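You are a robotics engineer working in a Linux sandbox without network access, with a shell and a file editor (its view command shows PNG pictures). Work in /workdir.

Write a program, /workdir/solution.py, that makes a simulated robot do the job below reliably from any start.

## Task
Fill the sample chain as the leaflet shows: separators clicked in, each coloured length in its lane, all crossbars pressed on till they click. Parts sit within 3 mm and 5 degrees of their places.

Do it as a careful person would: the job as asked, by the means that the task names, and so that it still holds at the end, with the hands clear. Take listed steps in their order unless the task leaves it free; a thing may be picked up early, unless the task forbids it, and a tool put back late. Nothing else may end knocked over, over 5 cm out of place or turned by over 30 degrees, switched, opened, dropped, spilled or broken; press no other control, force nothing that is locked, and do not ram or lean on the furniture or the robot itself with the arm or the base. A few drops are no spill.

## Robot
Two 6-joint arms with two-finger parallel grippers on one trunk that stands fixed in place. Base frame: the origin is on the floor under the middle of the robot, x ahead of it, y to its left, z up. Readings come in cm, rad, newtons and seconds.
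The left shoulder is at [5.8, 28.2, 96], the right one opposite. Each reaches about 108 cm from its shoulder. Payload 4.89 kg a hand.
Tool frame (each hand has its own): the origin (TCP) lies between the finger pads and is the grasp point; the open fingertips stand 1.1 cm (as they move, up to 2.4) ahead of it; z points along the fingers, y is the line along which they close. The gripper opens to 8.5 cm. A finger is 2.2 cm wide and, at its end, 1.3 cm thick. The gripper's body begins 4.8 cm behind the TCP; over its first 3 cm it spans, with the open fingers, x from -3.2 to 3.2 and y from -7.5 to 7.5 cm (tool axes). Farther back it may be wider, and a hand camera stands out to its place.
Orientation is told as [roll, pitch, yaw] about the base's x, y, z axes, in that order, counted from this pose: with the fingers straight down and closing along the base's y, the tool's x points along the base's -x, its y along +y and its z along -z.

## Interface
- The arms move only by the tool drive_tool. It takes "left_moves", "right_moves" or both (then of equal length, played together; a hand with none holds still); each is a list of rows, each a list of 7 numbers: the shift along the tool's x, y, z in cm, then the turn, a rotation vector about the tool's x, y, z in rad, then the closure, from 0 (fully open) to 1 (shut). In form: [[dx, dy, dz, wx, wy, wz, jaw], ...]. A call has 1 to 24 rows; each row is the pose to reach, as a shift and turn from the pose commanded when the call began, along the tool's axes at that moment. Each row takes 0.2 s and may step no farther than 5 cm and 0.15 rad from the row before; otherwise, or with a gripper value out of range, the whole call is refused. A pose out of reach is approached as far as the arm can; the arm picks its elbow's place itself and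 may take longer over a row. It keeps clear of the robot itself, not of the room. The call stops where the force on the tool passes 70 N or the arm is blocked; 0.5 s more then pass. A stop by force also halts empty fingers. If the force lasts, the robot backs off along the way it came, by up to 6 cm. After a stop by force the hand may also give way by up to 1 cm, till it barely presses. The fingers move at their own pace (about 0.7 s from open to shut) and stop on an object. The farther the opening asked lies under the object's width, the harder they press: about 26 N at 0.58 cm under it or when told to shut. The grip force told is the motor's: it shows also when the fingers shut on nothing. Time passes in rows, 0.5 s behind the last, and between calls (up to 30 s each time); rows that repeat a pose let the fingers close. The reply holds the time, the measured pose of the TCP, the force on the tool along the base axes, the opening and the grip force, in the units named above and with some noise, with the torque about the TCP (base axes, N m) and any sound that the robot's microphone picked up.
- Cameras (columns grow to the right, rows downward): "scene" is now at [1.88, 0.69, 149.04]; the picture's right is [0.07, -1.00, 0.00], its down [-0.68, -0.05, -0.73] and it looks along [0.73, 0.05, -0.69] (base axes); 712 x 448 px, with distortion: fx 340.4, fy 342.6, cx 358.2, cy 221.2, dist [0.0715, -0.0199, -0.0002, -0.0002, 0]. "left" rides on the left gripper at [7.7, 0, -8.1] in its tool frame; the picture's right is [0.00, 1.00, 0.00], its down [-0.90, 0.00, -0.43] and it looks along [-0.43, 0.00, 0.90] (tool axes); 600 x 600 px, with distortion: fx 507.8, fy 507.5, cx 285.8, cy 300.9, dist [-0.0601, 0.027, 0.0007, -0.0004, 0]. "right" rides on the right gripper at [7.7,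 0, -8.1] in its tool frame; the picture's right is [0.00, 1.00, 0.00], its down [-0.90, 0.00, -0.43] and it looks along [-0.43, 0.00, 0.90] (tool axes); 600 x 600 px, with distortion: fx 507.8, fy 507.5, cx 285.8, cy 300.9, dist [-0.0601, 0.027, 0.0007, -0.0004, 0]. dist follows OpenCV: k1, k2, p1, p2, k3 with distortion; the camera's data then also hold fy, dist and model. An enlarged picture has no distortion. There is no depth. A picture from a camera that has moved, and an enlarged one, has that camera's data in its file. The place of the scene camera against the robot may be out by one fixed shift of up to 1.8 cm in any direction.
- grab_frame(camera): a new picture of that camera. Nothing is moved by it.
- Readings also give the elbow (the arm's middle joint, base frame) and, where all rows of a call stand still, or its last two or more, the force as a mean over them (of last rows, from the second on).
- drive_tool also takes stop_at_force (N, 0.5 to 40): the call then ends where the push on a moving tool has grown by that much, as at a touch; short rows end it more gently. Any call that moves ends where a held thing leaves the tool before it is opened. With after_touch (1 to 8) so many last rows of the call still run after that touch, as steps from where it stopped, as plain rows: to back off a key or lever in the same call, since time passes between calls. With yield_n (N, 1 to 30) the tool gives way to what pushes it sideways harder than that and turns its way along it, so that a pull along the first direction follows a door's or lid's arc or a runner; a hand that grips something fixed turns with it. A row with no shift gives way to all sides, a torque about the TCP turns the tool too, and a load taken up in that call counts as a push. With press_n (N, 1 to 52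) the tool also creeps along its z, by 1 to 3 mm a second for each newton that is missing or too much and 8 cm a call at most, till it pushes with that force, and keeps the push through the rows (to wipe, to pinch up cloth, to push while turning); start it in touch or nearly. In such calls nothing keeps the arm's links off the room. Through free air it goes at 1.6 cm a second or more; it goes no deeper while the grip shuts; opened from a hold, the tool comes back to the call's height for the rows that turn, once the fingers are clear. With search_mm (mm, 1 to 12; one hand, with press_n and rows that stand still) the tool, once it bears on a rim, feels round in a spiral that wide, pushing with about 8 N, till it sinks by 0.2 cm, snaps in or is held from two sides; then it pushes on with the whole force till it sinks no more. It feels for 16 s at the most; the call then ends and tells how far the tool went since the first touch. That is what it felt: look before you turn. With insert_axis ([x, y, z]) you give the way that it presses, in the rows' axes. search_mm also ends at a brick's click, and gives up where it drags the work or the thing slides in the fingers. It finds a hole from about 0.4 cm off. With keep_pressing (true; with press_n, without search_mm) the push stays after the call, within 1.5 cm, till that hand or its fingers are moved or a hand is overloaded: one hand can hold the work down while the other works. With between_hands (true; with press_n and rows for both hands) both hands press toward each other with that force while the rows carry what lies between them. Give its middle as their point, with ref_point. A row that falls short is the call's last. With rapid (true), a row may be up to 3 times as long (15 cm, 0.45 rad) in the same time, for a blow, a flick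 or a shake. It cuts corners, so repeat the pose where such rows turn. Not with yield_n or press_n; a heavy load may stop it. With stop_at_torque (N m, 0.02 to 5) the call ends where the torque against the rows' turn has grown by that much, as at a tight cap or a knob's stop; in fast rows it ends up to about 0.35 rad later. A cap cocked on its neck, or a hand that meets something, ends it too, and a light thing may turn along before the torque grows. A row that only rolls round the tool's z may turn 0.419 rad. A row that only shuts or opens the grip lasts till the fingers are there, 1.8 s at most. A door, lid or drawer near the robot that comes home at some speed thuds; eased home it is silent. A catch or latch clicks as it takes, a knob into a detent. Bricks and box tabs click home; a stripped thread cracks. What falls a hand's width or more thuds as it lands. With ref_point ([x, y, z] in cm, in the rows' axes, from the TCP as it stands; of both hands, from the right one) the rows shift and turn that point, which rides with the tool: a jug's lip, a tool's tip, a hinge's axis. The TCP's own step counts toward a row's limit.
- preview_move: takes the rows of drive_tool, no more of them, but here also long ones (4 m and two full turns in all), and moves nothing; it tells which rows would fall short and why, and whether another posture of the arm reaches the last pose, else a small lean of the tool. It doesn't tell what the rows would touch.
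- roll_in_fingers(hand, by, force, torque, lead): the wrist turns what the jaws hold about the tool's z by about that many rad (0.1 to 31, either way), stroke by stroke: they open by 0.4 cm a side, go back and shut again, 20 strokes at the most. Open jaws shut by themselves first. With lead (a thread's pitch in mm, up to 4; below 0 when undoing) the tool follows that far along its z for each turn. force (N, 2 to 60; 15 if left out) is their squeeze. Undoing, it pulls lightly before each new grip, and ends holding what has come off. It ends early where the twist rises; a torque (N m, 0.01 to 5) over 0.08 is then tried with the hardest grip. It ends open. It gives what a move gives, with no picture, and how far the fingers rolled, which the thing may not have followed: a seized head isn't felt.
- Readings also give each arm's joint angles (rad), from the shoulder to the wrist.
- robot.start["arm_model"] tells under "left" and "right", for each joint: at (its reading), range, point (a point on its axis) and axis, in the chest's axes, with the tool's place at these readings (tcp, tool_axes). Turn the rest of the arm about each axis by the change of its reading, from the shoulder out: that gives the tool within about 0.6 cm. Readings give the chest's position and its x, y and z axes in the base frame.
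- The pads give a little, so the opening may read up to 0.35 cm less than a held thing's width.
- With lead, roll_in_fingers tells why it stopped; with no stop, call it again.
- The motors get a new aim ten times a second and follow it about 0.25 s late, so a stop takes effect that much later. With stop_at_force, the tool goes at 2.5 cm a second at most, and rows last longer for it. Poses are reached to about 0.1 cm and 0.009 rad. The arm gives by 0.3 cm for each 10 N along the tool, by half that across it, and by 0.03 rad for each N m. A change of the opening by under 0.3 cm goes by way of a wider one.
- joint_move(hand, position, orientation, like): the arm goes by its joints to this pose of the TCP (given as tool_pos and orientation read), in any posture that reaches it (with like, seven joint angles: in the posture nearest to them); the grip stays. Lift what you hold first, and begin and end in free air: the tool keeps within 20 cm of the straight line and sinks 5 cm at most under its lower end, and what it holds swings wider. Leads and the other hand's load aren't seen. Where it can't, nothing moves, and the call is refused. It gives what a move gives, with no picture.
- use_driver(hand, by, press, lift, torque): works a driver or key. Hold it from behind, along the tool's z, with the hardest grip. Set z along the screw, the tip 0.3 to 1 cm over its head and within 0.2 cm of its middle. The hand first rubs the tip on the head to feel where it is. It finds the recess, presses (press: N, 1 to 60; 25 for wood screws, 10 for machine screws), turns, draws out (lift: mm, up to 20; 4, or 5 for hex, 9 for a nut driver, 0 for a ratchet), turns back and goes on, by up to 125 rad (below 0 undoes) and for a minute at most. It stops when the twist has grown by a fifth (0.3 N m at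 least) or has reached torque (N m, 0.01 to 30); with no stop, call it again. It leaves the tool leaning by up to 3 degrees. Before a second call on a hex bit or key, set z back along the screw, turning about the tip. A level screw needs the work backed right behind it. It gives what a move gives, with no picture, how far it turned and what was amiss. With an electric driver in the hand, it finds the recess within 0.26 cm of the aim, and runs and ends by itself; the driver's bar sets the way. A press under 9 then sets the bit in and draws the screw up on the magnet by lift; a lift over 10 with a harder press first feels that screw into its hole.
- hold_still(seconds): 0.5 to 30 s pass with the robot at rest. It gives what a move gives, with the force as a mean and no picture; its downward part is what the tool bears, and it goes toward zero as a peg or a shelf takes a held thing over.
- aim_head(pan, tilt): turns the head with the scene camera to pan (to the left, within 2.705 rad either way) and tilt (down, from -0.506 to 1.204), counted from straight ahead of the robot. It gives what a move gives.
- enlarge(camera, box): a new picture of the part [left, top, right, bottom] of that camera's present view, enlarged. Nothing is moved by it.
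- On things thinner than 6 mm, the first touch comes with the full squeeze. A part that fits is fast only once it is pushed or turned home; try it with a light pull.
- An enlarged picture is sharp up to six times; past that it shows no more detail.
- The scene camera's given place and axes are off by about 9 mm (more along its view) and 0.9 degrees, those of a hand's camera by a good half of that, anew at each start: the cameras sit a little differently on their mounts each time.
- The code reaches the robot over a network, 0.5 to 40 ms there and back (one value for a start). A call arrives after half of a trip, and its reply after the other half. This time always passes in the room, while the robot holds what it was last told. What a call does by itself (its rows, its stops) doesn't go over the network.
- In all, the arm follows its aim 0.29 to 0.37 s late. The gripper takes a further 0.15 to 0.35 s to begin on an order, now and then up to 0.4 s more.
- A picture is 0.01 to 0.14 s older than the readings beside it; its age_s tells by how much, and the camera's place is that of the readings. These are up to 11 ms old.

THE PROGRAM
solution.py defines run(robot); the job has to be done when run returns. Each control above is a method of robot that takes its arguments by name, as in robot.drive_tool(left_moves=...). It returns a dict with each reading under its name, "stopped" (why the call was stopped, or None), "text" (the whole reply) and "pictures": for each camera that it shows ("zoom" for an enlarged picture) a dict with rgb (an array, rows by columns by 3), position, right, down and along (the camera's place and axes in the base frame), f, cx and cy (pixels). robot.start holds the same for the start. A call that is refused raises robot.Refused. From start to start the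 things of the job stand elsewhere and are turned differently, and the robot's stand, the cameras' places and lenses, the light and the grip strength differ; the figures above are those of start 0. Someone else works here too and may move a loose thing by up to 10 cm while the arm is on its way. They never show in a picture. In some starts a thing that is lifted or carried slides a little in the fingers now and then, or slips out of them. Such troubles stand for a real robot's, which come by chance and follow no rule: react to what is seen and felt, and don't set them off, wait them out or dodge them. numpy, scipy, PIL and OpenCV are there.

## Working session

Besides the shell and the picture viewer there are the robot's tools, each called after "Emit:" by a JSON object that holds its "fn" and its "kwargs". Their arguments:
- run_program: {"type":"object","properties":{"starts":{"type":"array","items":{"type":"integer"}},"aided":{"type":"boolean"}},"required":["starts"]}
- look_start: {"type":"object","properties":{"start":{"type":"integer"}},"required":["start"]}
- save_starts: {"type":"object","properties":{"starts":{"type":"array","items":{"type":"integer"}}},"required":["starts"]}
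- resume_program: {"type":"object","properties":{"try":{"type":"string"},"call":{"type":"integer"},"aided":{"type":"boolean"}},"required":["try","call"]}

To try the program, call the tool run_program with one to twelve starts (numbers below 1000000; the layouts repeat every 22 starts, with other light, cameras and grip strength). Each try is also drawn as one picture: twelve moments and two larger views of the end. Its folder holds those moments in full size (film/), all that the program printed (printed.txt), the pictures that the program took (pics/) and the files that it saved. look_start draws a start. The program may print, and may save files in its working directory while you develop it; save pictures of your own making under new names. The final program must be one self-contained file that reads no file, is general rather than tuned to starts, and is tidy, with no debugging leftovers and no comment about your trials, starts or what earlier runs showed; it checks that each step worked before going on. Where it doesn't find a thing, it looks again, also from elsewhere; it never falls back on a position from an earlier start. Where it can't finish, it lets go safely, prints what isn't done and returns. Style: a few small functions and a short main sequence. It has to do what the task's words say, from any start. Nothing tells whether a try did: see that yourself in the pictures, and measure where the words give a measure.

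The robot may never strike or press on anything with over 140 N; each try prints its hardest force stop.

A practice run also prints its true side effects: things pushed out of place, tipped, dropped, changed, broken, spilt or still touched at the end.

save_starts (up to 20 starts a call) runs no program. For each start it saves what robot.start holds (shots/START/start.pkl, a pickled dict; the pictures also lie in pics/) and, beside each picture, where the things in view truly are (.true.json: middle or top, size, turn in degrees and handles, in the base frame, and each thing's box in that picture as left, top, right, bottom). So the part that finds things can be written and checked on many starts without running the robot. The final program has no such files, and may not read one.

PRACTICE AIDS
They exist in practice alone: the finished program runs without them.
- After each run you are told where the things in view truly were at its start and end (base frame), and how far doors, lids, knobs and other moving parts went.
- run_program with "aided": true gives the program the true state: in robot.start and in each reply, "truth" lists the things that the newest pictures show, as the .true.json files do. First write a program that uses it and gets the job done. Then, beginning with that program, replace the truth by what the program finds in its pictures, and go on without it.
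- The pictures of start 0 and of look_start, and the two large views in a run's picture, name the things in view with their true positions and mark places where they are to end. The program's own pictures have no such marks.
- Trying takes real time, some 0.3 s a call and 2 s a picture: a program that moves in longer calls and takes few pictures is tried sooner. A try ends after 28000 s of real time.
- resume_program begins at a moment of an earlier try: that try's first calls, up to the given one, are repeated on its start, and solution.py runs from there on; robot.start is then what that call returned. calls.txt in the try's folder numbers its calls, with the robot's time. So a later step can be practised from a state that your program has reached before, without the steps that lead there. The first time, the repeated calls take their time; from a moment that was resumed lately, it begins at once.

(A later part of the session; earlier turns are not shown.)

```bash
cd /workdir && free -m && nproc && ls && wc -l src/*.py dev/*.py && cat src/a_core.py src/b_things.py
```

```text
               total        used        free      shared  buff/cache   available
Mem:            3987         278        3590          13         335        3708
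Swap:              0           0           0
2
dev
pics
runs
shots
solution.py
src
start0
tmp
    96 src/a_core.py
   160 src/b_things.py
   191 src/c_pictures.py
   165 src/d_arms.py
    91 src/e_chain.py
    99 src/f_parts.py
    87 src/g_plan.py
   112 src/h_bench.py
   250 src/i_actions.py
    56 src/z_main.py
    28 dev/ba.py
    20 dev/ba2.py
    94 dev/dbg.py
    15 dev/e1.py
    18 dev/e10.py
    35 dev/e11.py
    12 dev/e12.py
    53 dev/e13.py
    13 dev/e2.py
    10 dev/e3.py
    31 dev/e4.py
    47 dev/e5.py
    13 dev/e6.py
    25 dev/e7.py
    84 dev/e8.py
    60 dev/e9.py
    23 dev/fake.py
     6 dev/g1.py
    27 dev/mk.py
    43 dev/off.py
    46 dev/rec.py
    14 dev/vant.py
    52 dev/vw.py
    69 dev/xlib.py
  2145 total
"""Fill the sample chain: six separators, four coloured lengths, five crossbars.

Lengths are in cm. All poses are 4 x 4 matrices in the chain's frame: origin on the bench
under the chain's middle, x across the chain (away from the robot), y along it, z up.
"""
import contextlib
import functools
import itertools
from collections import namedtuple
from dataclasses import dataclass

import cv2
import numpy as np
from scipy.optimize import least_squares
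from scipy.spatial.distance import cdist
from scipy.spatial.transform import Rotation

X, Y, Z = np.eye(3)
BENCH_HEIGHT = 74.0
FINGERS_DOWN = np.diag([-1.0, 1.0, -1.0, 1.0])
FULL_OPENING = 8.5
SAFE_Z = 6.5

FLOOR_Z, WALL_Z = 1.6, 5.0
LINKS = (-11.2, -5.6, 0.0, 5.6, 11.2)
SCREWS = np.array([[sx * x, sy * y, z] for x, y, z in ((6.9, 11.2, 2.5), (6.8, 17.3, 1.5))
                   for sx in (-1, 1) for sy in (-1, 1)])


class Failed(Exception):
    """A step did not work."""


# ---------------------------------------------------------------- geometry

def unit(v):
    return np.asarray(v, float) / (np.linalg.norm(v, axis=-1, keepdims=True) + 1e-12)


def dot(a, b):
    return np.sum(a * b, axis=-1)


def pose(place=(0, 0, 0), axes=np.eye(3)):
    result = np.zeros(np.broadcast_shapes(np.shape(place)[:-1], np.shape(axes)[:-2]) + (4, 4))
    result[..., :3, :3], result[..., :3, 3], result[..., 3, 3] = axes, place, 1
    return result


def slide(direction, by=1.0):
    return pose(np.multiply.outer(by, direction))


def spin(axis, by=1.0):
    return pose(axes=Rotation.from_rotvec(np.multiply.outer(by, axis)).as_matrix())


def step(six):
    """The pose of a shift and a rotation vector."""
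    return slide(six[:3]) @ spin(six[3:])


def step_of(p):
    return np.r_[p[:3, 3], Rotation.from_matrix(p[:3, :3]).as_rotvec()]


def angle_between(a, b):
    return np.arccos(np.clip((np.sum(a[..., :3, :3] * b[..., :3, :3], axis=(-1, -2)) - 1) / 2, -1, 1))


inverse = np.linalg.inv


def apply(p, points):
    """The points moved by a pose, or by each of many poses."""
    return np.asarray(points, float) @ np.swapaxes(p[..., :3, :3], -1, -2) + (p[:, None] if p.ndim > 2 else p)[..., :3, 3]


def lifted(p, by):
    return slide(Z, by) @ p


def span(low, high, spacing):
    return np.linspace(low, high, int(np.ceil(abs(high - low) / spacing - 1e-6)) + 1)


def lattice(*values):
    return np.stack(np.meshgrid(*values, indexing="ij"), -1).reshape(-1, len(values)).astype(float)


def plane(xs, ys, z):
    return lattice(xs, ys, [z]).reshape(len(xs), len(ys), 3)


CAMERA = slide([7.7, 0.0, -8.1]) @ spin(Y, -0.447) @ spin(Z, np.pi / 2)
EITHER_WAY = spin(Z, [0, np.pi])


# ---------------------------------------------------------------- the things on the bench

def boxes(*sizes):
    """Boxes given as (middle x, middle y, length in x, length in y, bottom, top)."""
    return np.array([[[x - a / 2, y - b / 2, low], [x + a / 2, y + b / 2, high]] for x, y, a, b, low, high in sizes])


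def skin(shape, spacing):
    """Points all over the boxes' faces."""
    grids = [(lattice(*(span(a, b, spacing) for a, b in box.T)), box) for box in shape]
    return np.vstack([grid[np.isclose(grid[:, None], box).any((1, 2))] for grid, box in grids])


def ray_entry(box, origins, directions):
    """How far each ray goes till it enters the box; inf where it misses."""
    hits = (box - origins[..., None, :]) / (directions[..., None, :] + 1e-9)
    near, far = hits.min(-2).max(-1), hits.max(-2).min(-1)
    return np.where((near < far) & (far > 0), near, np.inf)


@dataclass(eq=False)
class Kind:
    """The form and colour of a thing. Its first box is its body; a part is gripped across that box's y."""
    name: str
    colour: str
    shape: np.ndarray
    depths: tuple = ()
    round: bool = False
    outlined: int = 1

    @property
    def size(self):
        return np.ptp(self.shape[0], axis=0)

    @property
    def rest(self):
        """The height of its origin when it stands on the bench."""
        return -self.shape[:, 0, 2].min()

    def points(self):
        return skin(self.shape, 0.4)

    def core(self):
        """Points well within its body."""
        return self.shape[0].mean(0) + self.size * lattice(*(span(-0.35, 0.35, 0.5 / s) for s in self.size))

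    def edges(self):
        """Points on the edges of the outlined boxes, each with its direction and its two faces' normals."""
        found = []
        for box, a, first, second in itertools.product(self.shape[:self.outlined], range(3), (-1, 1), (-1, 1)):
            half, (along, b, c) = np.ptp(box, axis=0) / 2, np.roll(np.eye(3), -a, axis=0)
            for share in span(-1, 1, max(0.06, 0.15 / half[a]))[1:-1]:
                found.append((box.mean(0) + half * (share * along + first * b + second * c), along, first * b, second * c))
        return np.swapaxes(found, 0, 1)


@dataclass(eq=False)
class Thing:
    kind: Kind
    at: np.ndarray
    measured: bool = False

    @property
    def place(self):
        return self.at[:3, 3]

    @property
    def points(self):
        return apply(self.at, self.kind.points)


CHAIN = Kind("chain", "dark", boxes(*[(side * 5.4, 0, 0.8, 32, 1.0, WALL_Z) for side in (-1, 1)],
                                    *[(0, link, 10, 2.4, 1.0, FLOOR_Z) for link in LINKS]))
PLATE = Kind("plate", "pale", boxes((0, 0, 15.8, 36.8, 0, 1.0), *[(x, y, 0.9, 0.9, 1.0, z) for x, y, z in SCREWS],
                                    *[(x, y, 2.2, 2.4, 1.0, 2.0) for x, y, z in SCREWS[:4]]))
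BACKDROP = Kind("leaflet and bins", "pale", boxes((48, 0, 29, 54, 0, 3), (49, 0, 27, 54, 3, 8), (50, 0, 24, 150, 0, 12),
                                                  (50, 0, 24, 54, 12, 17), (52, 0, 20, 54, 17, 34)))
SOCKETS = lattice([-4.5, 0, 4.5], [-2.8, 2.8], [3.3])
STAND = Kind("stand", "blue", boxes((0, 0, 14, 11, -0.6, 0), *[(x, y, 1.3, 2.4, 0, 0.6) for x, y, _ in SOCKETS]))
TRAY = Kind("tray", "yellow", boxes((0, 0, 22.4, 10, -0.4, 0), *[(0, y, 22.4, 0.8, 0, 1.4) for y in (-3.2, 3.2)]))
RACK = Kind("rack", "yellow", boxes((0, 0, 24.4, 14.4, -0.4, 0), *[(x, 0, 2.2, 14.4, 0, 1.7) for x in (-11.1, 11.1)]))
SEPARATOR = Kind("separator", "pale", boxes((0, 0, 0.4, 2.0, -2.5, 0), (0, 0, 0.7, 2.2, -2.7, -2.5),
                                            (0, 0, 0.4, 1.4, -3.2, -2.7)), (1.6, 1.2, 0.8, 0.55, 0.4, 0.3), outlined=3)
BAR = Kind("crossbar", "dark", boxes((0, 0, 11.6, 2.0, -0.6, 0), *[(x, 0, 0.36, 1.4, -1.3, -0.6) for x in (-4.8, 4.8)]),
           (0.9, 0.75, 0.6, 0.5, 0.4))

SLOTS = [slide([x, y, 4.3]) for y in (-5.6, 5.6) for x in (2.6, 0, -2.6)]
NOTCHES = [slide([0, link, WALL_Z]) for link in (-5.6, 5.6, 0.0, 11.2, -11.2)]
LANES = {Kind(f"{colour} length", colour, boxes((0, 0, 34, 2 * r, -r, r)), (r + 0.55, r + 0.35), round=True):
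         slide([x, 0, FLOOR_Z + r]) @ spin(Z, np.pi / 2)
         for colour, r, x in (("blue", 0.6, -1.3), ("grey", 0.7, 1.3), ("orange", 0.8, -3.9), ("green", 0.6, 3.9))}
SEATS = [(SEPARATOR, slot) for slot in SLOTS] + list(LANES.items()) + [(BAR, notch) for notch in NOTCHES]
FIXED = [Thing(kind, np.eye(4)) for kind in (CHAIN, PLATE, BACKDROP)]


def upper_face(thing):
    """The frame, within the thing's own, of the face of its body that looks up, and the body's half size in it."""
    turns = spin(Y, np.arange(4) * np.pi / 2)
    turn = turns[(thing.at @ turns)[:, 2, 2].argmax()]
    half = abs(thing.kind.size @ turn[:3, :3]) / 2
    return slide(thing.kind.shape[0].mean(0)) @ turn @ slide(Z, half[2]), half


def on_edge(thing):
    return abs(thing.at[2, 1]) > 0.65


def fingertip(opening):
    """How far the fingertips stand ahead of the TCP."""
    return np.sqrt(5.75 ** 2 - (opening / 2 - 0.57) ** 2) - 3.33


@functools.cache
def hand(opening):
    """The gripper as a kind of thing, in the tool's frame."""
    tip, half = fingertip(opening), opening / 2
    fingers = [(0, side * (half + 0.65), 2.2, 1.3, tip - 3.9, tip) for side in (-1, 1)]
    knuckles = [(0, side * (half + 1.55), 3.0, 3.1, tip - 6.0, tip - 4.1) for side in (-1, 1)]
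    body = [(0, 0, 4, 12.6 + 0.32 * opening, -7.5, -3.4), (-0.8, 0, 9.4, 9, -12, -7.5), (7.8, 0, 4.2, 2.8, -12, -7.4)]
    kind = Kind("hand", "dark", boxes(*fingers, *knuckles, *body))
    kind.points = np.vstack([skin(kind.shape[:2], 0.45), skin(kind.shape[2:4], 1.0), skin(kind.shape[4:], 2.0)])
    return kind


class Relief:
    """The height of whatever stands on the bench, cell by cell."""

    CELL, CORNER = 0.1, np.array([-30.0, -85.0])

    def __init__(self, things):
        self.heights = np.zeros((800, 1700), np.float32)
        for thing in things:
            back = inverse(thing.at)
            for box in thing.kind.shape:
                corners = self.cells(apply(thing.at, lattice(*box.T)))
                rows, columns = np.ix_(*map(np.arange, corners.min(0), corners.max(0) + 1))
                sky = plane(*(self.CORNER[k] + self.CELL * c.ravel() for k, c in enumerate((rows, columns))), 50.0)
                tops = 50.0 - ray_entry(box, apply(back, sky), -back[:3, 2])
                if thing.kind.round:
                    tops -= box[1, 1] - np.sqrt(np.maximum(box[1, 1] ** 2 - apply(back, sky)[..., 1] ** 2, 0))
                self.heights[rows, columns] = np.maximum(self.heights[rows, columns], tops)
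        self.widened = functools.cache(self.widened)

    def cells(self, points):
        index = np.rint((points[..., :2] - self.CORNER) / self.CELL).astype(int)
        return np.clip(index, 0, np.subtract(self.heights.shape, 1))

    def widened(self, margin):
        size = 2 * int(round(margin / self.CELL)) + 1
        return cv2.dilate(self.heights, np.ones((size, size), np.uint8))

    def gap(self, points, margin):
        """How far the points stay above everything within the margin of them."""
        index = self.cells(points)
        return (points[..., 2] - self.widened(margin)[index[..., 0], index[..., 1]]).min(-1)
```

```bash
cd /workdir && cat src/c_pictures.py src/d_arms.py
```

```text
# ---------------------------------------------------------------- pictures

HUES = {"orange": (20, 11), "yellow": (46, 14), "green": (120, 40), "blue": (218, 25)}


def ramp(values, zero, one):
    return np.clip((values - zero) / (one - zero), 0, 1).astype(np.float32)


class View:
    """An undistorted picture with the pose of its camera, and the hand if that shows in it."""

    def __init__(self, picture, eye, own=()):
        rgb = np.float32(picture["rgb"])
        self.grey = rgb.mean(2)
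        self.colours = cv2.GaussianBlur(rgb, (0, 0), 0.8) / (np.percentile(rgb.max(2), 80) * eye.tint)
        self.f, self.centre = picture["f"], np.array([picture["cx"], picture["cy"]])
        axes = np.column_stack([picture["right"], picture["down"], picture["along"]])
        self.told = pose(picture["position"], Rotation.from_matrix(axes).as_matrix())
        self.eye, self.own = eye, list(own)
        self.likeness = functools.cache(self.likeness)

    @property
    def pose(self):
        return inverse(self.eye.chain) @ self.told @ self.eye.mount

    def project(self, points):
        q = apply(inverse(self.pose), points)
        return q[..., :2] / np.maximum(q[..., 2:], 1e-3) * self.f + self.centre

    def scale(self, points):
        """Pixels per cm at these points."""
        return self.f / np.linalg.norm(points - self.pose[:3, 3], axis=-1)

    def sample(self, image, points, outside=0.0):
        uv = self.project(points).astype(np.float32)
        flat = uv.reshape(-1, 2)
        flat = np.resize(flat, (-(-len(flat) // 512), 512, 2))
        got = cv2.remap(image, flat, None, cv2.INTER_LINEAR, borderValue=(outside,) * 4)
        count = uv.size // 2
        return got.reshape((-1,) + image.shape[2:])[:count].reshape(uv.shape[:-1] + image.shape[2:])

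    def likeness(self, colour):
        """1 where the picture has this colour, 0 where it hasn't."""
        hue, saturation, value = cv2.split(cv2.cvtColor(self.colours, cv2.COLOR_RGB2HSV))
        if colour in HUES:
            middle, width = HUES[colour]
            return ramp(abs(hue - middle), width * 1.2, width * 0.8) * ramp(saturation, 0.3, 0.45) * ramp(value, 0.1, 0.2)
        plain = ramp(saturation * value, 0.24, 0.14)
        if colour == "dark":
            return plain * ramp(value, 0.62, 0.46)
        return plain * (ramp(value, 0.08, 0.2) * ramp(value, 0.8, 0.66) if colour == "grey" else ramp(value, 0.2, 0.32))

    def clear_of(self, things, above=0.0, colour=None):
        """1 where the picture shows neither the hand, nor things of that colour, nor any above that height."""
        mask, back = np.ones_like(self.grey), inverse(self.pose)
        for thing in [*things, *self.own]:
            always = thing in self.own or thing.kind.colour == colour
            for box in thing.kind.shape + np.array([[-1], [1]]) * (0 if thing.kind.round else 0.2):
                corners = apply(thing.at, lattice(*box.T))
                if apply(back, corners)[:, 2].min() > 1 and (always or corners[:, 2].max() > above):
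                    cv2.fillConvexPoly(mask, cv2.convexHull(np.int32(np.rint(self.project(corners)))), 0)
        return mask


class Eye:
    """A camera, with what has been learnt about its mount, its colour cast and the chain's place."""

    def __init__(self, robot, name, chain):
        self.robot, self.name, self.chain, self.mount = robot, name, chain, np.eye(4)
        self.lens, self.tint = robot.start["pictures"][name], np.ones(3, np.float32)

    def picture(self, told=None, points=None, own=()):
        """The whole view, or the part that holds the points (seen from the camera pose told)."""
        size = np.array(self.lens["rgb"].shape[1::-1], float)
        low, high = np.zeros(2), size
        if points is not None:
            q = apply(inverse(inverse(self.chain) @ told @ self.mount), points)
            uv = q[:, :2] / np.maximum(q[:, 2:], 1.0) * self.lens["f"] + [self.lens["cx"], self.lens["cy"]]
            half = size / 2 * np.clip((np.ptp(uv, axis=0) / size).max(), 1 / 6, 1)
            middle = np.clip((uv.min(0) + uv.max(0)) / 2, half, size - half)
            low, high = middle - half, middle + half
        reply = self.robot.enlarge(camera=self.name, box=[int(round(c)) for c in (*low, *high)])
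        return View(reply["pictures"]["zoom"], self, own)

    def balance(self, view):
        """Take the colour cast from the bare bench."""
        bench = view.colours[(view.likeness("pale") > 0.9) & (view.colours.max(2) > 0.75)]
        tint = np.median(bench, axis=0) * self.tint if len(bench) else self.tint
        self.tint = tint / tint.max()


def locate(kind, views, height, known=(), area=((-14, 33), (-66, 66))):
    """Yield the likeliest flat-lying poses of such a thing at that height, each with its score up to 1."""
    half = kind.size[:2] / 2
    cell = 0.3 if half[1] < 2 else 0.5
    rim = int(np.hypot(*half + 1.5) / cell)
    grid = plane(*(np.arange(a - rim * cell, b + rim * cell, cell) for a, b in area), height)
    masks = [view.clear_of(known, height + 0.3, kind.colour) for view in views]
    seen = sum(view.sample(mask, grid) for view, mask in zip(views, masks))
    alike = sum(view.sample(mask * view.likeness(kind.colour), grid) for view, mask in zip(views, masks))
    alike, unlike = np.array([alike, seen - alike]) / np.maximum(seen, 1)
    offsets, grid = plane(*[np.arange(-rim, rim + 1) * cell] * 2, 0), grid[rim:-rim, rim:-rim]
    best, yaws = np.zeros((2, *grid.shape[:2]), np.float32)
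    for yaw in np.arange(0, np.pi, min(0.08, 0.5 / half[0])):
        outside = (abs(apply(spin(Z, -yaw), offsets)[..., :2]) - half).max(-1)
        inner, around = ramp(outside, 0, -cell), np.float32((outside > 0.5) & (outside < 1.3))
        score = (cv2.matchTemplate(alike, inner / inner.sum() - around / around.sum(), cv2.TM_CCORR)
                 - cv2.matchTemplate(unlike, inner / inner.sum() / 2, cv2.TM_CCORR))
        yaws[score > best] = yaw
        best = np.maximum(best, score)
    while best.max() > 0:
        cell = np.unravel_index(best.argmax(), best.shape)
        at = slide(grid[cell]) @ spin(Z, float(yaws[cell]))
        yield float(best[cell]), at
        best[(abs(apply(inverse(at), grid)[..., :2]) < half + [1.5, 1.0]).all(-1)] = 0


def outline(kind, camera):
    """Points on the edges that the camera sees (all in the thing's frame), their normals, and which are contour."""
    if kind.round:
        length, radius, _ = kind.shape[0, 1]
        facing = unit(camera * [0, 1, 1])
        across = np.cross(facing, X)
        sides = lattice(span(-length, length, 0.5), [-radius, radius], [0])
        ends = lattice([-length, length], span(-0.25, 0.25, 0.05) * radius, [radius])
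        ends[:, 2] *= np.sign(length - np.sign(ends[:, 0]) * camera[0])
        points = np.vstack([sides, ends]) @ [X, across, facing]
        tangents = np.repeat([X, across], [len(sides), len(ends)], axis=0)
        outward, faces = points * [0, 1, 1], np.ones(len(points))
        outward[len(sides):] = points[len(sides):] * X
    else:
        points, tangents, first, second = kind.edges
        outward, faces = first + second, sum(dot(face, camera - points) > 0 for face in (first, second))
    normals = unit(np.cross(tangents, points - camera))
    normals *= np.sign(dot(normals, outward))[:, None]
    return points[faces > 0], normals[faces > 0], faces[faces > 0] == 1


def edges_near(thing, view, reach, mask):
    """For each point of the outline: how far outward the picture has an edge, and how clear that is."""
    points, normals, contour = outline(thing.kind, apply(inverse(thing.at), view.pose[:3, 3]))
    used = (view.sample(mask, apply(thing.at, points)) > 0.9) & (contour | (reach < 0.25))
    points, normals, contour = points[used], normals[used], contour[used]
    if not used.any():
        return points, normals, np.zeros(0), np.zeros(0), np.zeros(0)
    offsets = np.linspace(-reach, reach, 31)
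    pixel = max(1.2 / float(view.scale(thing.place)), reach / 20)

    def along(image, by):
        return view.sample(image, apply(thing.at, points[:, None] + (offsets[:, None] + by) * normals[:, None]))

    strength = np.linalg.norm(along(view.colours, pixel) - along(view.colours, -pixel), axis=-1)
    strength *= along(mask, 2 * pixel) * along(mask, -2 * pixel)
    if thing.kind.colour != "pale":
        inner, outer = (along(view.likeness(thing.kind.colour), side * pixel) for side in (-2.5, 2.5))
        strength *= np.where(contour[:, None], np.clip(inner - outer, 0.2, 1), inner * outer)
    best = (strength * np.exp(-(offsets / reach) ** 2)).argmax(1)
    peak = strength * (abs(np.arange(31) - best[:, None]) <= 2)
    trust = np.where(normals @ thing.at[2, :3] < -0.25, 0.2, 1)
    return points, normals, peak ** 2 @ offsets / (dot(peak, peak) + 1e-9), ramp(peak.max(1), 0.02, 0.12), trust


def coloured_share(thing, views, masks):
    """How much of the thing's place in the pictures has its colour."""
    core = apply(thing.at, thing.kind.core)
    shown = np.array([view.sample(mask, core) for view, mask in zip(views, masks)])
    return np.sum(shown * [view.sample(view.likeness(thing.kind.colour), core) for view in views]) / (shown.sum() + 1)


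def fit(thing, views, freedom, reach=1.0, others=()):
    """Move the thing till its outline lies on edges in the pictures; returns the share that does.

    The columns of freedom are the steps, in the thing's frame, by which it may well be off.
    """
    start = thing.at
    masks = [view.clear_of(others, thing.place[2] + 0.3) for view in views]
    finest = max(0.12, 2.5 / min(float(view.scale(thing.place)) for view in views))
    for reach in np.maximum(reach * np.array([1, 1, 0.6, 0.35, 0.22, 0.15, 0]), finest):
        found = [edges_near(thing, view, reach, mask) for view, mask in zip(views, masks)]
        points, normals, gaps, clear, trust = map(np.concatenate, zip(*found))
        rows, change = np.hstack([normals, np.cross(points, normals)]), np.zeros(6)
        prior = reach ** 2 * inverse(freedom @ freedom.T)
        for _ in range(5):
            weighted = rows.T * clear * trust / (1 + (4 * (gaps - rows @ change) / reach) ** 2)
            change = np.linalg.solve(weighted @ rows + prior, weighted @ gaps - prior @ step_of(inverse(start) @ thing.at))
        thing.at = thing.at @ step(change)
    support = (clear * trust) @ (abs(gaps - rows @ change) < finest / 2) / max(trust.sum(), 30)
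    return float(support * ramp(coloured_share(thing, views, masks), 0.4, 0.8))


# ---------------------------------------------------------------- arms

def aimed(target, distance, heading, slant, roll=0.0):
    """The tool pose whose camera faces the target along the heading, slanted from straight down."""
    camera = slide(target) @ spin(Z, heading) @ spin(Y, -slant) @ FINGERS_DOWN @ spin(Z, np.pi / 2 + roll)
    return camera @ slide(Z, -distance) @ inverse(CAMERA)


def backed(tool, by):
    """The tool drawn back from a grip: as nearly upward as the fingers' plane allows."""
    return slide(unit(Z - tool[2, 1] * tool[:3, 1]), by) @ tool


class Arm:
    """One arm with its gripper and its camera."""

    OFFSET, WRIST, HAND, REACH = 13.4, 10.0, 24.2, 80.8

    def __init__(self, robot, name, chain, readings):
        self.robot, self.name, self.readings = robot, name, readings
        self.side = 1 if name == "left" else -1
        self.eye = Eye(robot, name, chain)
        self.opening, self.load, self.mishaps = FULL_OPENING, None, np.zeros((0, 3))
        self.foot = np.add(robot.start["chest position"], [6.0, 42.0 * self.side, 0.0])

    def reading(self, key):
        return np.array(self.readings[f"{self.name}_{key}"], float)

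    @property
    def pose(self):
        turned = pose(self.reading("tool_pos"), Rotation.from_euler("xyz", self.reading("orientation")).as_matrix())
        return inverse(self.eye.chain) @ turned @ FINGERS_DOWN

    @property
    def base(self):
        return apply(inverse(self.eye.chain), self.foot)

    def wrist(self, place, z):
        """How far the arm is stretched, and the tool's x axis at zero roll of the wrist."""
        centre = place - self.HAND * z - self.base
        aside = np.arcsin(np.minimum(1.0, self.OFFSET / np.hypot(centre[..., 0], centre[..., 1])))
        heading = np.arctan2(centre[..., 1], centre[..., 0]) + self.side * aside
        ahead = np.stack([np.cos(heading), np.sin(heading), 0 * heading], -1)
        link = unit(np.cross(z, np.cross(Z, ahead)))
        joint = centre - self.WRIST * link
        return np.hypot(dot(joint, ahead), joint[..., 2]), -link

    def posture(self, tool):
        stretch, x = self.wrist(tool[..., :3, 3], tool[..., :3, 2])
        return stretch, np.arctan2(dot(x, tool[..., :3, 1]), dot(x, tool[..., :3, 0]))

    def strain(self, tool):
        """How awkward the pose is for the arm; inf if it is out of reach."""
        stretch, roll = self.posture(tool)
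        lean = np.arccos(np.clip(-tool[..., 2, 2], -1, 1))
        cost = 3 * lean ** 2 + 0.15 * np.maximum(stretch - self.REACH + 4, 0) + 0.03 * roll ** 2
        return np.where((stretch > 35) & (stretch < self.REACH) & (abs(roll) < 2.9) & (lean < 1.2), cost, np.inf)

    def between(self, a, b, share):
        """The pose on the way from a to b, with the wrist kept within its range."""
        place = a[:3, 3] + share * (b[:3, 3] - a[:3, 3])
        if angle_between(a, b) < 0.5 and abs(self.posture(a)[1] - self.posture(b)[1]) < 1.5:
            return pose(place, (a @ spin(step_of(inverse(a) @ b)[3:], share))[:3, :3])
        z = unit(a[:3, 2] + share * (b[:3, 2] - a[:3, 2]))
        roll = (1 - share) * self.posture(a)[1] + share * self.posture(b)[1]
        x = apply(spin(z, -roll), self.wrist(place, z)[1])
        return pose(place, np.column_stack([x, np.cross(z, x), z]))

    def path(self, a, b, pace):
        """Poses from a to b in steps that a row may take."""
        least = max(np.linalg.norm(b[:3, 3] - a[:3, 3]) / pace, angle_between(a, b) / 0.12, 1)
        for count in itertools.count(int(np.ceil(least))):
            poses = np.array([self.between(a, b, k / count) for k in range(count + 1)])
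            if angle_between(poses[1:], poses[:-1]).max() < 0.12:
                return list(poses[1:])

    def drive(self, poses, **options):
        """Play the poses as rows; returns why the arm stopped, if it did."""
        start = inverse(self.pose)
        rows = [[*step_of(start @ p).tolist(), 1 - self.opening / FULL_OPENING] for p in poses]
        self.readings.update(heard=None)
        try:
            self.readings.update(self.robot.drive_tool(**{f"{self.name}_moves": rows}, **options))
        except self.robot.Refused as refusal:
            raise Failed(f"a move was refused: {refusal}") from None
        lost = self.load and ("left the tool" in (self.readings["stopped"] or "") or not self.holds(self.load.kind))
        if lost and not self.clicked:
            name, self.load = self.load.kind.name, None
            raise Failed(f"the {name} slipped out")
        return self.readings["stopped"]

    @property
    def clicked(self):
        return "snap" in str(self.readings["heard"])

    def holds(self, kind):
        return -0.45 < self.reading("grip_width") - kind.size[1] < 0.35

    def move(self, *goals, pace=4.0, **options):
        """Go through the goals in turn; returns why the arm stopped, if it did."""
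        poses = [self.pose]
        for goal in goals:
            poses += self.path(poses[-1], goal, pace)
        for chunk in np.array_split(np.array(poses[1:]), -(-(len(poses) - 1) // 20)):
            if self.drive(chunk, **options):
                return self.readings["stopped"]
        return None

    def short_of(self, goal):
        return np.linalg.norm(self.pose[:3, 3] - goal[:3, 3])

    def settle(self, goal):
        """Take out what a long move leaves over."""
        for _ in range(3):
            if self.short_of(goal) > 0.035 or angle_between(self.pose, goal) > 0.006:
                self.move(goal)

    def reach_to(self, goal, slack=0.1):
        """Go there gently; nothing may be in the way before the last bit."""
        if self.move(goal, pace=0.5, stop_at_force=4) and self.short_of(goal) > slack:
            raise Failed("something is in the hand's way")

    def set_fingers(self, opening):
        self.opening = opening
        self.drive([self.pose] * 2)

    def raised(self, tool):
        """The pose, lifted as far as hand and load need to pass over everything."""
        points = hand(self.load.kind.size[1] if self.load else self.opening).points
        points = np.vstack([points, self.load.points]) if self.load else points
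        return lifted(tool, max(0.0, SAFE_Z - apply(tool, points)[:, 2].min()))

    def rise(self):
        start = lifted(self.pose, 2.0) if self.load else backed(self.pose, 2.0)
        self.move(start, self.raised(start), pace=1.2)

    def go(self, goal):
        """Travel to the goal, or to right above it if it lies low."""
        start = self.raised(self.pose)
        way = [self.raised(p) for p in self.path(start, self.raised(goal), 3.6)]
        if self.move(start, *way, way[-1]) or self.short_of(way[-1]) > 2.0:
            raise Failed(f"the {self.name} arm did not get there")

    def park(self):
        rest = inverse(self.eye.chain) @ slide(self.foot + [42, 20 * self.side, 8]) @ FINGERS_DOWN
        if self.short_of(rest) > 2.0:
            self.go(rest)

    def look(self, points=None):
        own = Thing(hand(round(float(self.reading("grip_width")), 1)), self.pose)
        return self.eye.picture(self.eye.chain @ self.pose @ CAMERA, points, [own])

    def look_at(self, target, sight, distance, relief, width=40):
        """A picture of the target from as near that direction as the arm can come."""
        self.opening = FULL_OPENING
        tools = aimed(target, distance, *lattice(span(0, 6.0, 0.26), span(0, 0.9, 0.15), span(0, 5.8, 0.52)).T)
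        cost = (8 * np.linalg.norm((tools @ CAMERA)[:, :3, 2] - sight, axis=1) + self.strain(tools)
                + 0.4 * abs(self.posture(tools)[1] - self.posture(self.pose)[1]))
        for tool in tools[np.argsort(cost)[:np.isfinite(cost).sum()]]:
            if relief.gap(apply(tool, hand(FULL_OPENING).points), 1.5) > 2.0:
                self.go(tool)
                return self.look(target + lattice(*[(-width / 2, width / 2)] * 2, [0]))
        raise Failed(f"the {self.name} camera can't see that place")
```

```bash
cd /workdir && cat src/e_chain.py src/f_parts.py src/g_plan.py
```

```text
# ---------------------------------------------------------------- finding the chain

def chain_offset(view, reach, angles):
    """The shift and turn on the bench that lay the chain's black ladder on the picture."""
    walls = lattice([-5.4, 5.4], span(-14, 14, 1.4), [2.0, 3.2, 4.3])
    rungs = lattice(span(-4, 4, 1), LINKS, [FLOOR_Z])
    gaps = lattice(span(-2, 4, 1), [-14, -8.4, -2.8, 2.8, 8.4, 14], [1.0])
    around = np.vstack([lattice([-9.5, 11], span(-15, 15, 1.5), [0]), lattice(span(-6, 6, 1.5), [-18, 18], [1])])
    dark = cv2.GaussianBlur(view.likeness("dark"), (0, 0), 0.25 * float(view.scale(np.zeros(3))))
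    best = np.zeros(3)
    for spacing, width, turns in ((max(0.4, reach / 30), reach, angles), (0.2, 1.0, span(-0.04, 0.04, 0.02))):
        shifts = best * [1, 1, 0] + lattice(span(-width, width, spacing), span(-width, width, spacing), [0])
        tried = []
        for angle in best[2] + np.asarray(turns):
            score = sum(weight * view.sample(dark, shifts[:, None] + apply(spin(Z, angle), part), 0.3).mean(1)
                        for weight, part in ((1, walls), (0.7, rungs), (-0.8, gaps), (-0.6, around)))
            tried.append((score.max(), *shifts[score.argmax(), :2], angle))
        top, *best = max(tried)
        best = np.array(best)
    return top, slide(best * [1, 1, 0]) @ spin(Z, best[2])


def find_screw(view, near, reach):
    """The pixel of the hexagon socket of the screw near that point, or None."""
    cell, rim = 0.04, 10
    offsets = np.arange(-int(reach / cell) - rim, int(reach / cell) + rim + 1) * cell
    points = near + plane(offsets, offsets, 0)
    patch = view.sample(view.grey, points)
    radius = np.hypot(*np.mgrid[-rim:rim + 1, -rim:rim + 1]) * cell
    head, mask = cv2.GaussianBlur(np.float32(radius > 0.2), (0, 0), 1), np.float32(radius < 0.35)
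    kernel = (head - head[mask > 0].mean()) * mask
    contrast = cv2.matchTemplate(patch, kernel / (kernel ** 2).sum(), cv2.TM_CCORR)
    match = np.nan_to_num(cv2.matchTemplate(patch, head, cv2.TM_CCOEFF_NORMED, mask=mask), posinf=0, neginf=0)
    match *= np.clip(contrast / 40, 0, 1)
    i, j = np.add(np.unravel_index(match[1:-1, 1:-1].argmax(), np.subtract(match.shape, 2)), 1)
    if match[i, j] < 0.75:
        return None
    peak = [(a - c) / (2 * (a - 2 * b + c) - 1e-9) for a, b, c in (match[i - 1:i + 2, j], match[i, j - 1:j + 2])]
    return view.project(points[i + rim, j + rim] + cell * np.clip([*peak, 0], -1, 1))


def sightings(view, offset, reach):
    found = [(view, screw, find_screw(view, apply(offset, screw), reach)) for screw in SCREWS]
    return [item for item in found if item[2] is not None]


def adjust(eye, seen, chain_doubt, mount_doubt):
    """Fit the camera's mount and the chain's place to the screws seen; returns their errors."""
    chain, mount = eye.chain, step_of(eye.mount)

    def errors(x):
        eye.mount, eye.chain = step(x[:6]), chain @ step([*x[6:9], 0, 0, x[9]])
        misses = [(view.project(screw) - uv) / view.scale(screw) for view, screw, uv in seen]
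        return np.r_[0.02 * x[:6] / mount_doubt, 0.02 * x[6:] / chain_doubt, np.ravel(misses)]

    x = least_squares(errors, np.r_[mount, np.zeros(4)], loss="soft_l1", f_scale=0.04).x
    return np.linalg.norm(errors(x)[10:].reshape(-1, 2), axis=1)


def calibrate(arm):
    """Look at the chain's screws from all round, which gives the camera's mount and the chain's place."""
    doubts = np.array([5, 5, 2, 0.3]), np.array([0.8, 0.8, 0.8, 0.01, 0.01, 0.01])
    views, seen = [], []
    for distance, heading, slant in ((36, 1.6, 0.1), (30, 2.5, -0.35), (29, 1.6, 0.6), (33, 0, 0.55),
                                     (30, -1.5, 0.65), (31, -1.0, 0.2)):
        tools = slide(unit(arm.base * [1, 1, 0]), span(0, 15, 1)) @ aimed(2 * Z, distance, arm.side * heading, slant)
        for tool in tools[np.isfinite(arm.strain(tools))][:1]:
            arm.go(tool)
            views.append(arm.look())
            arm.eye.balance(views[-1])
            _, offset = chain_offset(views[-1], 3.0 if seen else 6.0, [0.0] if seen else span(-0.15, 0.15, 0.05))
            if not seen:
                arm.eye.chain, offset = arm.eye.chain @ offset, np.eye(4)
            seen += sightings(views[-1], offset, 0.8)
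            adjust(arm.eye, seen, *doubts)
    for reach in (0.4, 0.2):
        seen = [item for view in views for item in sightings(view, np.eye(4), reach)]
        misses = adjust(arm.eye, seen, *doubts)
    if len(seen) < 14 or np.median(misses) > 0.08:
        raise Failed("the chain's screws were not found")


def calibrate_head(view, chain):
    """Fit the scene camera's mount to the chain's place as the hands have found it."""
    eye = view.eye
    seen = sightings(view, chain_offset(view, 2.0, [0.0])[1], 0.8)
    eye.mount, eye.chain = inverse(view.told) @ chain @ inverse(eye.chain) @ view.told @ eye.mount, chain
    if len(seen) >= 4:
        adjust(eye, seen, np.full(4, 1e-3), np.array([1, 1, 1.5, 0.015, 0.015, 0.015]))


# ---------------------------------------------------------------- measuring things

FREE = np.diag([2, 2, 2, 0.05, 0.3, 0.3])
TUMBLED = np.diag([1, 1, 1, 0.4, 0.4, 0.4])
IN_HAND = np.diag([0.5, 0.1, 0.3, 0.002, 0.1, 0.005])


def level(at):
    """The freedom of a thing at that pose to slide and turn on what it lies on."""
    return np.kron(np.eye(2), at[:3, :3].T) @ np.diag([2, 2, 0.01, 0.001, 0.001, 0.3])


def best_fit(kind, guesses, views, freedom, others, reach=1.0):
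    """The support and pose of the best fit from these poses."""
    things = [Thing(kind, at) for at in guesses]
    supports = [fit(thing, views, freedom, reach, others) for thing in things]
    return max(supports), things[np.argmax(supports)].at


def on_ray(at, view, height):
    """The pose moved along the camera's line of sight to that height."""
    ray = at[:3, 3] - view.pose[:3, 3]
    return slide(ray, (height - at[2, 3]) / ray[2]) @ at


def grooves(at, view):
    """How strongly the three grooves of a crossbar's top show on this face."""
    face = view.sample(view.grey, apply(at, plane(span(-3.6, 3.6, 0.1), span(-0.66, 0.66, 0.02), 0)), np.nan)
    ridges = face - cv2.blur(face, (9, 1))
    return float(np.std(np.median(np.nan_to_num(ridges / (face + 10)), axis=0)))


def levelled(at):
    """The pose turned about its x axis till its y axis is level and its z axis looks up."""
    across = unit(np.cross(Z, at[:3, 0]))
    return pose(at[:3, 3], np.column_stack([at[:3, 0], across, np.cross(at[:3, 0], across)]))


def footing(kind):
    """The part's skin, a little shrunk so that what only stands beside it doesn't count."""
    return kind.points * [0.97, 0.3 if kind.round else 0.85, 1]


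def rested(part, relief):
    """The pose in which the part would come to rest if it were let down where it is."""
    face = upper_face(part)[0]
    top = part.at @ face
    pitch, roll = lattice(span(-0.36, 0.36, 0.012), [0] if part.kind.round else span(-0.45, 0.45, 0.09)).T
    poses = slide(top[:3, 3]) @ spin(Z, np.arctan2(top[1, 0], top[0, 0])) @ spin(Y, pitch) @ spin(X, roll) @ inverse(face)
    gaps = relief.gap(apply(poses, footing(part.kind)), 0)
    best = np.argmax(gaps - 0.01 * part.kind.size.max() * abs(pitch) - 0.05 * abs(roll))
    return lifted(poses[best], -gaps[best])


def grounded(part, support, views, others):
    """The part's support and pose, resting on known things if the pictures allow that; none if it is inside the chain."""
    if not on_edge(part):
        low = rested(part, Relief(other for other in others if other.kind is not BACKDROP))
        low_support, low = best_fit(part.kind, [low], views, level(low), others, 0.4)
        if low_support > support - 0.15:
            return low_support, low
    return support * (Relief(FIXED[:2]).gap(apply(part.at, footing(part.kind)), 0) > -0.5), part.at


def right_way_up(at, views):
    """A crossbar's pose, turned over if its upper face shows no grooves."""
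    upright, turned = sorted((at, at @ slide(Z, -0.6) @ spin(X, np.pi)), key=lambda p: -p[2, 2])
    plain = np.median([grooves(upright, view) for view in views]) < 0.018
    return turned if upright[2, 2] > 0.7 and plain else upright


def measure_long(kind, near, flat, views, others):
    """Fit a crossbar or a length at any height and slope."""
    heights, slope = ((0.8, 2.2, 3.8, 5.6), 0.1) if kind.round else ((1.1, 2.2, 3.5, 4.9), 0.2)
    guesses = [on_ray(flat, views[0], z) @ spin(Y, pitch) for z in heights for pitch in (0, -slope, slope)]
    if kind is BAR:
        guesses += [on_ray(flat, views[0], z) @ spin(X, roll) for z in (1.2, 2.3) for roll in (-1.15, 1.15)]
    support, at = best_fit(kind, [near, *guesses], views, FREE, others)
    return grounded(Thing(kind, levelled(at) if kind.round else right_way_up(at, views)), support, views, others)


def measure_separator(near, views, others):
    if near[2, 2] > 0.9:
        return best_fit(SEPARATOR, [near], views, level(near), others, 0.4)
    support, at = best_fit(SEPARATOR, [near], views, TUMBLED, others, 0.5)
    return grounded(Thing(SEPARATOR, at), support, views, others)


def measure(thing, views, others):
    """The support and pose of a thing near its known place, from a view from above and slanting ones."""
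    kind, near = thing.kind, thing.at
    if kind is SEPARATOR:
        return measure_separator(near, views, others)
    _, flat = next(locate(kind, views[:1], near[2, 3], others, [(c - 7, c + 7) for c in thing.place[:2]]), (0, near))
    if kind.depths:
        return measure_long(kind, near, flat, views, others)
    return best_fit(kind, [near, flat], views, level(flat), others)


# ---------------------------------------------------------------- planning grips

Plan = namedtuple("Plan", "cost arm tool held opening goal", defaults=[None] * 5)
NO_PLAN = Plan(np.inf)
CLEARANCE = 0.08

# The spare opening, the room kept round the hand, and what that costs.
STYLES = ((1.4, 0.4, 0.0), (0.9, 0.2, 0.4), (0.5, 0.1, 1.0))


def cheapest(plans):
    return min(plans, key=lambda plan: plan.cost, default=NO_PLAN)


def pinch(width, tilt, depth):
    """Tool poses over a face: tilted, the fingertips that deep past it, and the pads' touch centred on its origin."""
    tools = spin(Y, tilt) @ FINGERS_DOWN
    pad = apply(tools, lattice(span(-1.1, 1.1, 0.1), [0], fingertip(width) - span(0, 2, 0.1)))
    top = pad[..., 2].min(-1) + depth
    touch = pad[..., 2] < top[:, None]
    return slide(X, -dot(pad[..., 0], touch) / touch.sum(-1)) @ slide(Z, -top) @ tools


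def placing(arm, held, kind, goals, relief, clearance=CLEARANCE):
    """The cost and the goal of the best place to let go of a part so held."""
    tools = goals @ inverse(held)
    cost = arm.strain(tools) + 0.6 * (goals[:, 2, 3] - goals[:, 2, 3].min())
    points = np.vstack([hand(kind.size[1]).points, hand(round(kind.size[1] + 0.6, 1)).points])
    for k in np.argsort(cost)[:np.isfinite(cost).sum()]:
        if relief.gap(apply(tools[k], points), 0.2) > clearance:
            return cost[k], goals[k]
    return np.inf, None


def plan_grip(arm, thing, goals, relief, shares=span(-0.8, 0.8, 0.1), tilts=span(-0.8, 0.8, 0.2)):
    """The best way for the arm to take the part, at these shares of its half length, to one of the goals."""
    kind, (face, half) = thing.kind, upper_face(thing)
    top = apply(thing.at @ face, lattice(span(-half[0], half[0], 0.4), [0], [0]))
    if not len(goals) or relief.gap(top, 0) < -0.8:
        return NO_PLAN
    alongs = np.unique(np.round(np.multiply(shares, half[0] * 2)) / 2)
    rolls = span(-0.6, 0.6, 0.2) if kind.round else [-0.2, 0, 0.2]
    along, tilt, depth, flip, roll = lattice(alongs, tilts, kind.depths, [0, np.pi], rolls).T
    grips = face @ slide(X, along) @ pinch(kind.size[1], tilt, depth) @ spin(Z, flip)
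    axis = face @ slide(Z, -half[2])
    tools = thing.at @ axis @ spin(X, roll) @ inverse(axis) @ grips
    cost = (arm.strain(tools) + 0.04 * along ** 2 + 1.5 * np.log(kind.depths[0] / depth)
            + abs(roll) * (0.5 if kind.round else 3) + 2 * (cdist(tools[:, :3, 3], arm.mishaps) < 1.2).sum(1))
    cost[abs(tilt) > 0.5 if kind.round else depth - abs(roll) * half[1] < kind.depths[-1] - 0.01] = np.inf
    least = cost + np.min([arm.strain(goal @ grips) for goal in goals], axis=0)
    best = NO_PLAN
    for spare, room, price in STYLES:
        opening = round(kind.size[1] + spare, 1)
        for batch in np.array_split(np.argsort(least), len(least) // 100 + 1):
            batch = batch[price + least[batch] < best.cost - 0.3]
            for n in batch[relief.gap(apply(tools[batch], hand(opening).points), room) > CLEARANCE][:25]:
                extra, goal = placing(arm, inverse(grips[n]), kind, goals, relief)
                if goal is not None:
                    extra += 0.02 * half[0] * abs(arm.posture(tools[n])[1] - arm.posture(goal @ grips[n])[1])
                    best = cheapest([best, Plan(price + cost[n] + extra, arm, tools[n], inverse(grips[n]), opening, goal)])
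    return best


def free_spots(thing, relief):
    """Poses of the part, with the same face up, on bare bench with room all round; the handiest first."""
    kind, attitude = thing.kind, pose(axes=upper_face(thing)[0][:3, :3].T)
    x, y, yaw = lattice(span(-11, 25, 2), span(-60, 60, 2), np.arange(4) * np.pi / 2).T
    corners = skin(kind.shape, 1.0)
    spots = slide(X, x) @ slide(Y, y) @ spin(Z, yaw) @ lifted(attitude, -apply(attitude, corners)[:, 2].min())
    points = apply(spots, corners) * [1, 1, 0]
    inside = (points[..., 0].min(1) > (-6 if kind.round else -12.5)) & (abs(points[..., 1]).max(1) < 64)
    order = np.argsort(np.hypot(2 * x, y) + 6 * np.maximum(-4 - x, 0))
    return spots[order][((relief.gap(points, 2.2) >= 0) & inside)[order]]


def plan_drag(arm, point, travel, relief):
    """How to set the shut fingertips on that point so that they can travel that way."""
    yaw, lean, x, y = lattice(np.arange(12) * np.pi / 6, [0, -0.35, 0.35, -0.7, 0.7], *[span(-1.2, 1.2, 0.2)] * 2).T
    tools = (slide(point) @ slide(X, x) @ slide(Y, y) @ spin(Z, yaw) @ spin(Y, lean) @ FINGERS_DOWN
             @ slide(X, 1.1 * np.sign(lean)) @ slide(Z, -fingertip(0)))
    cost = arm.strain(tools) + x ** 2 + y ** 2 + abs(lean) + np.where((lean != 0) & (np.hypot(x, y) > 0.3), np.inf, 0)
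    for n in np.argsort(cost)[:min(1500, np.isfinite(cost).sum())]:
        if relief.gap(apply(slide(travel, [0, 0.5, 1]) @ tools[n], hand(0.0).points), 0.1).min() > CLEARANCE:
            return Plan(cost[n], arm, tools[n], goal=slide(travel) @ tools[n])
    return NO_PLAN
```

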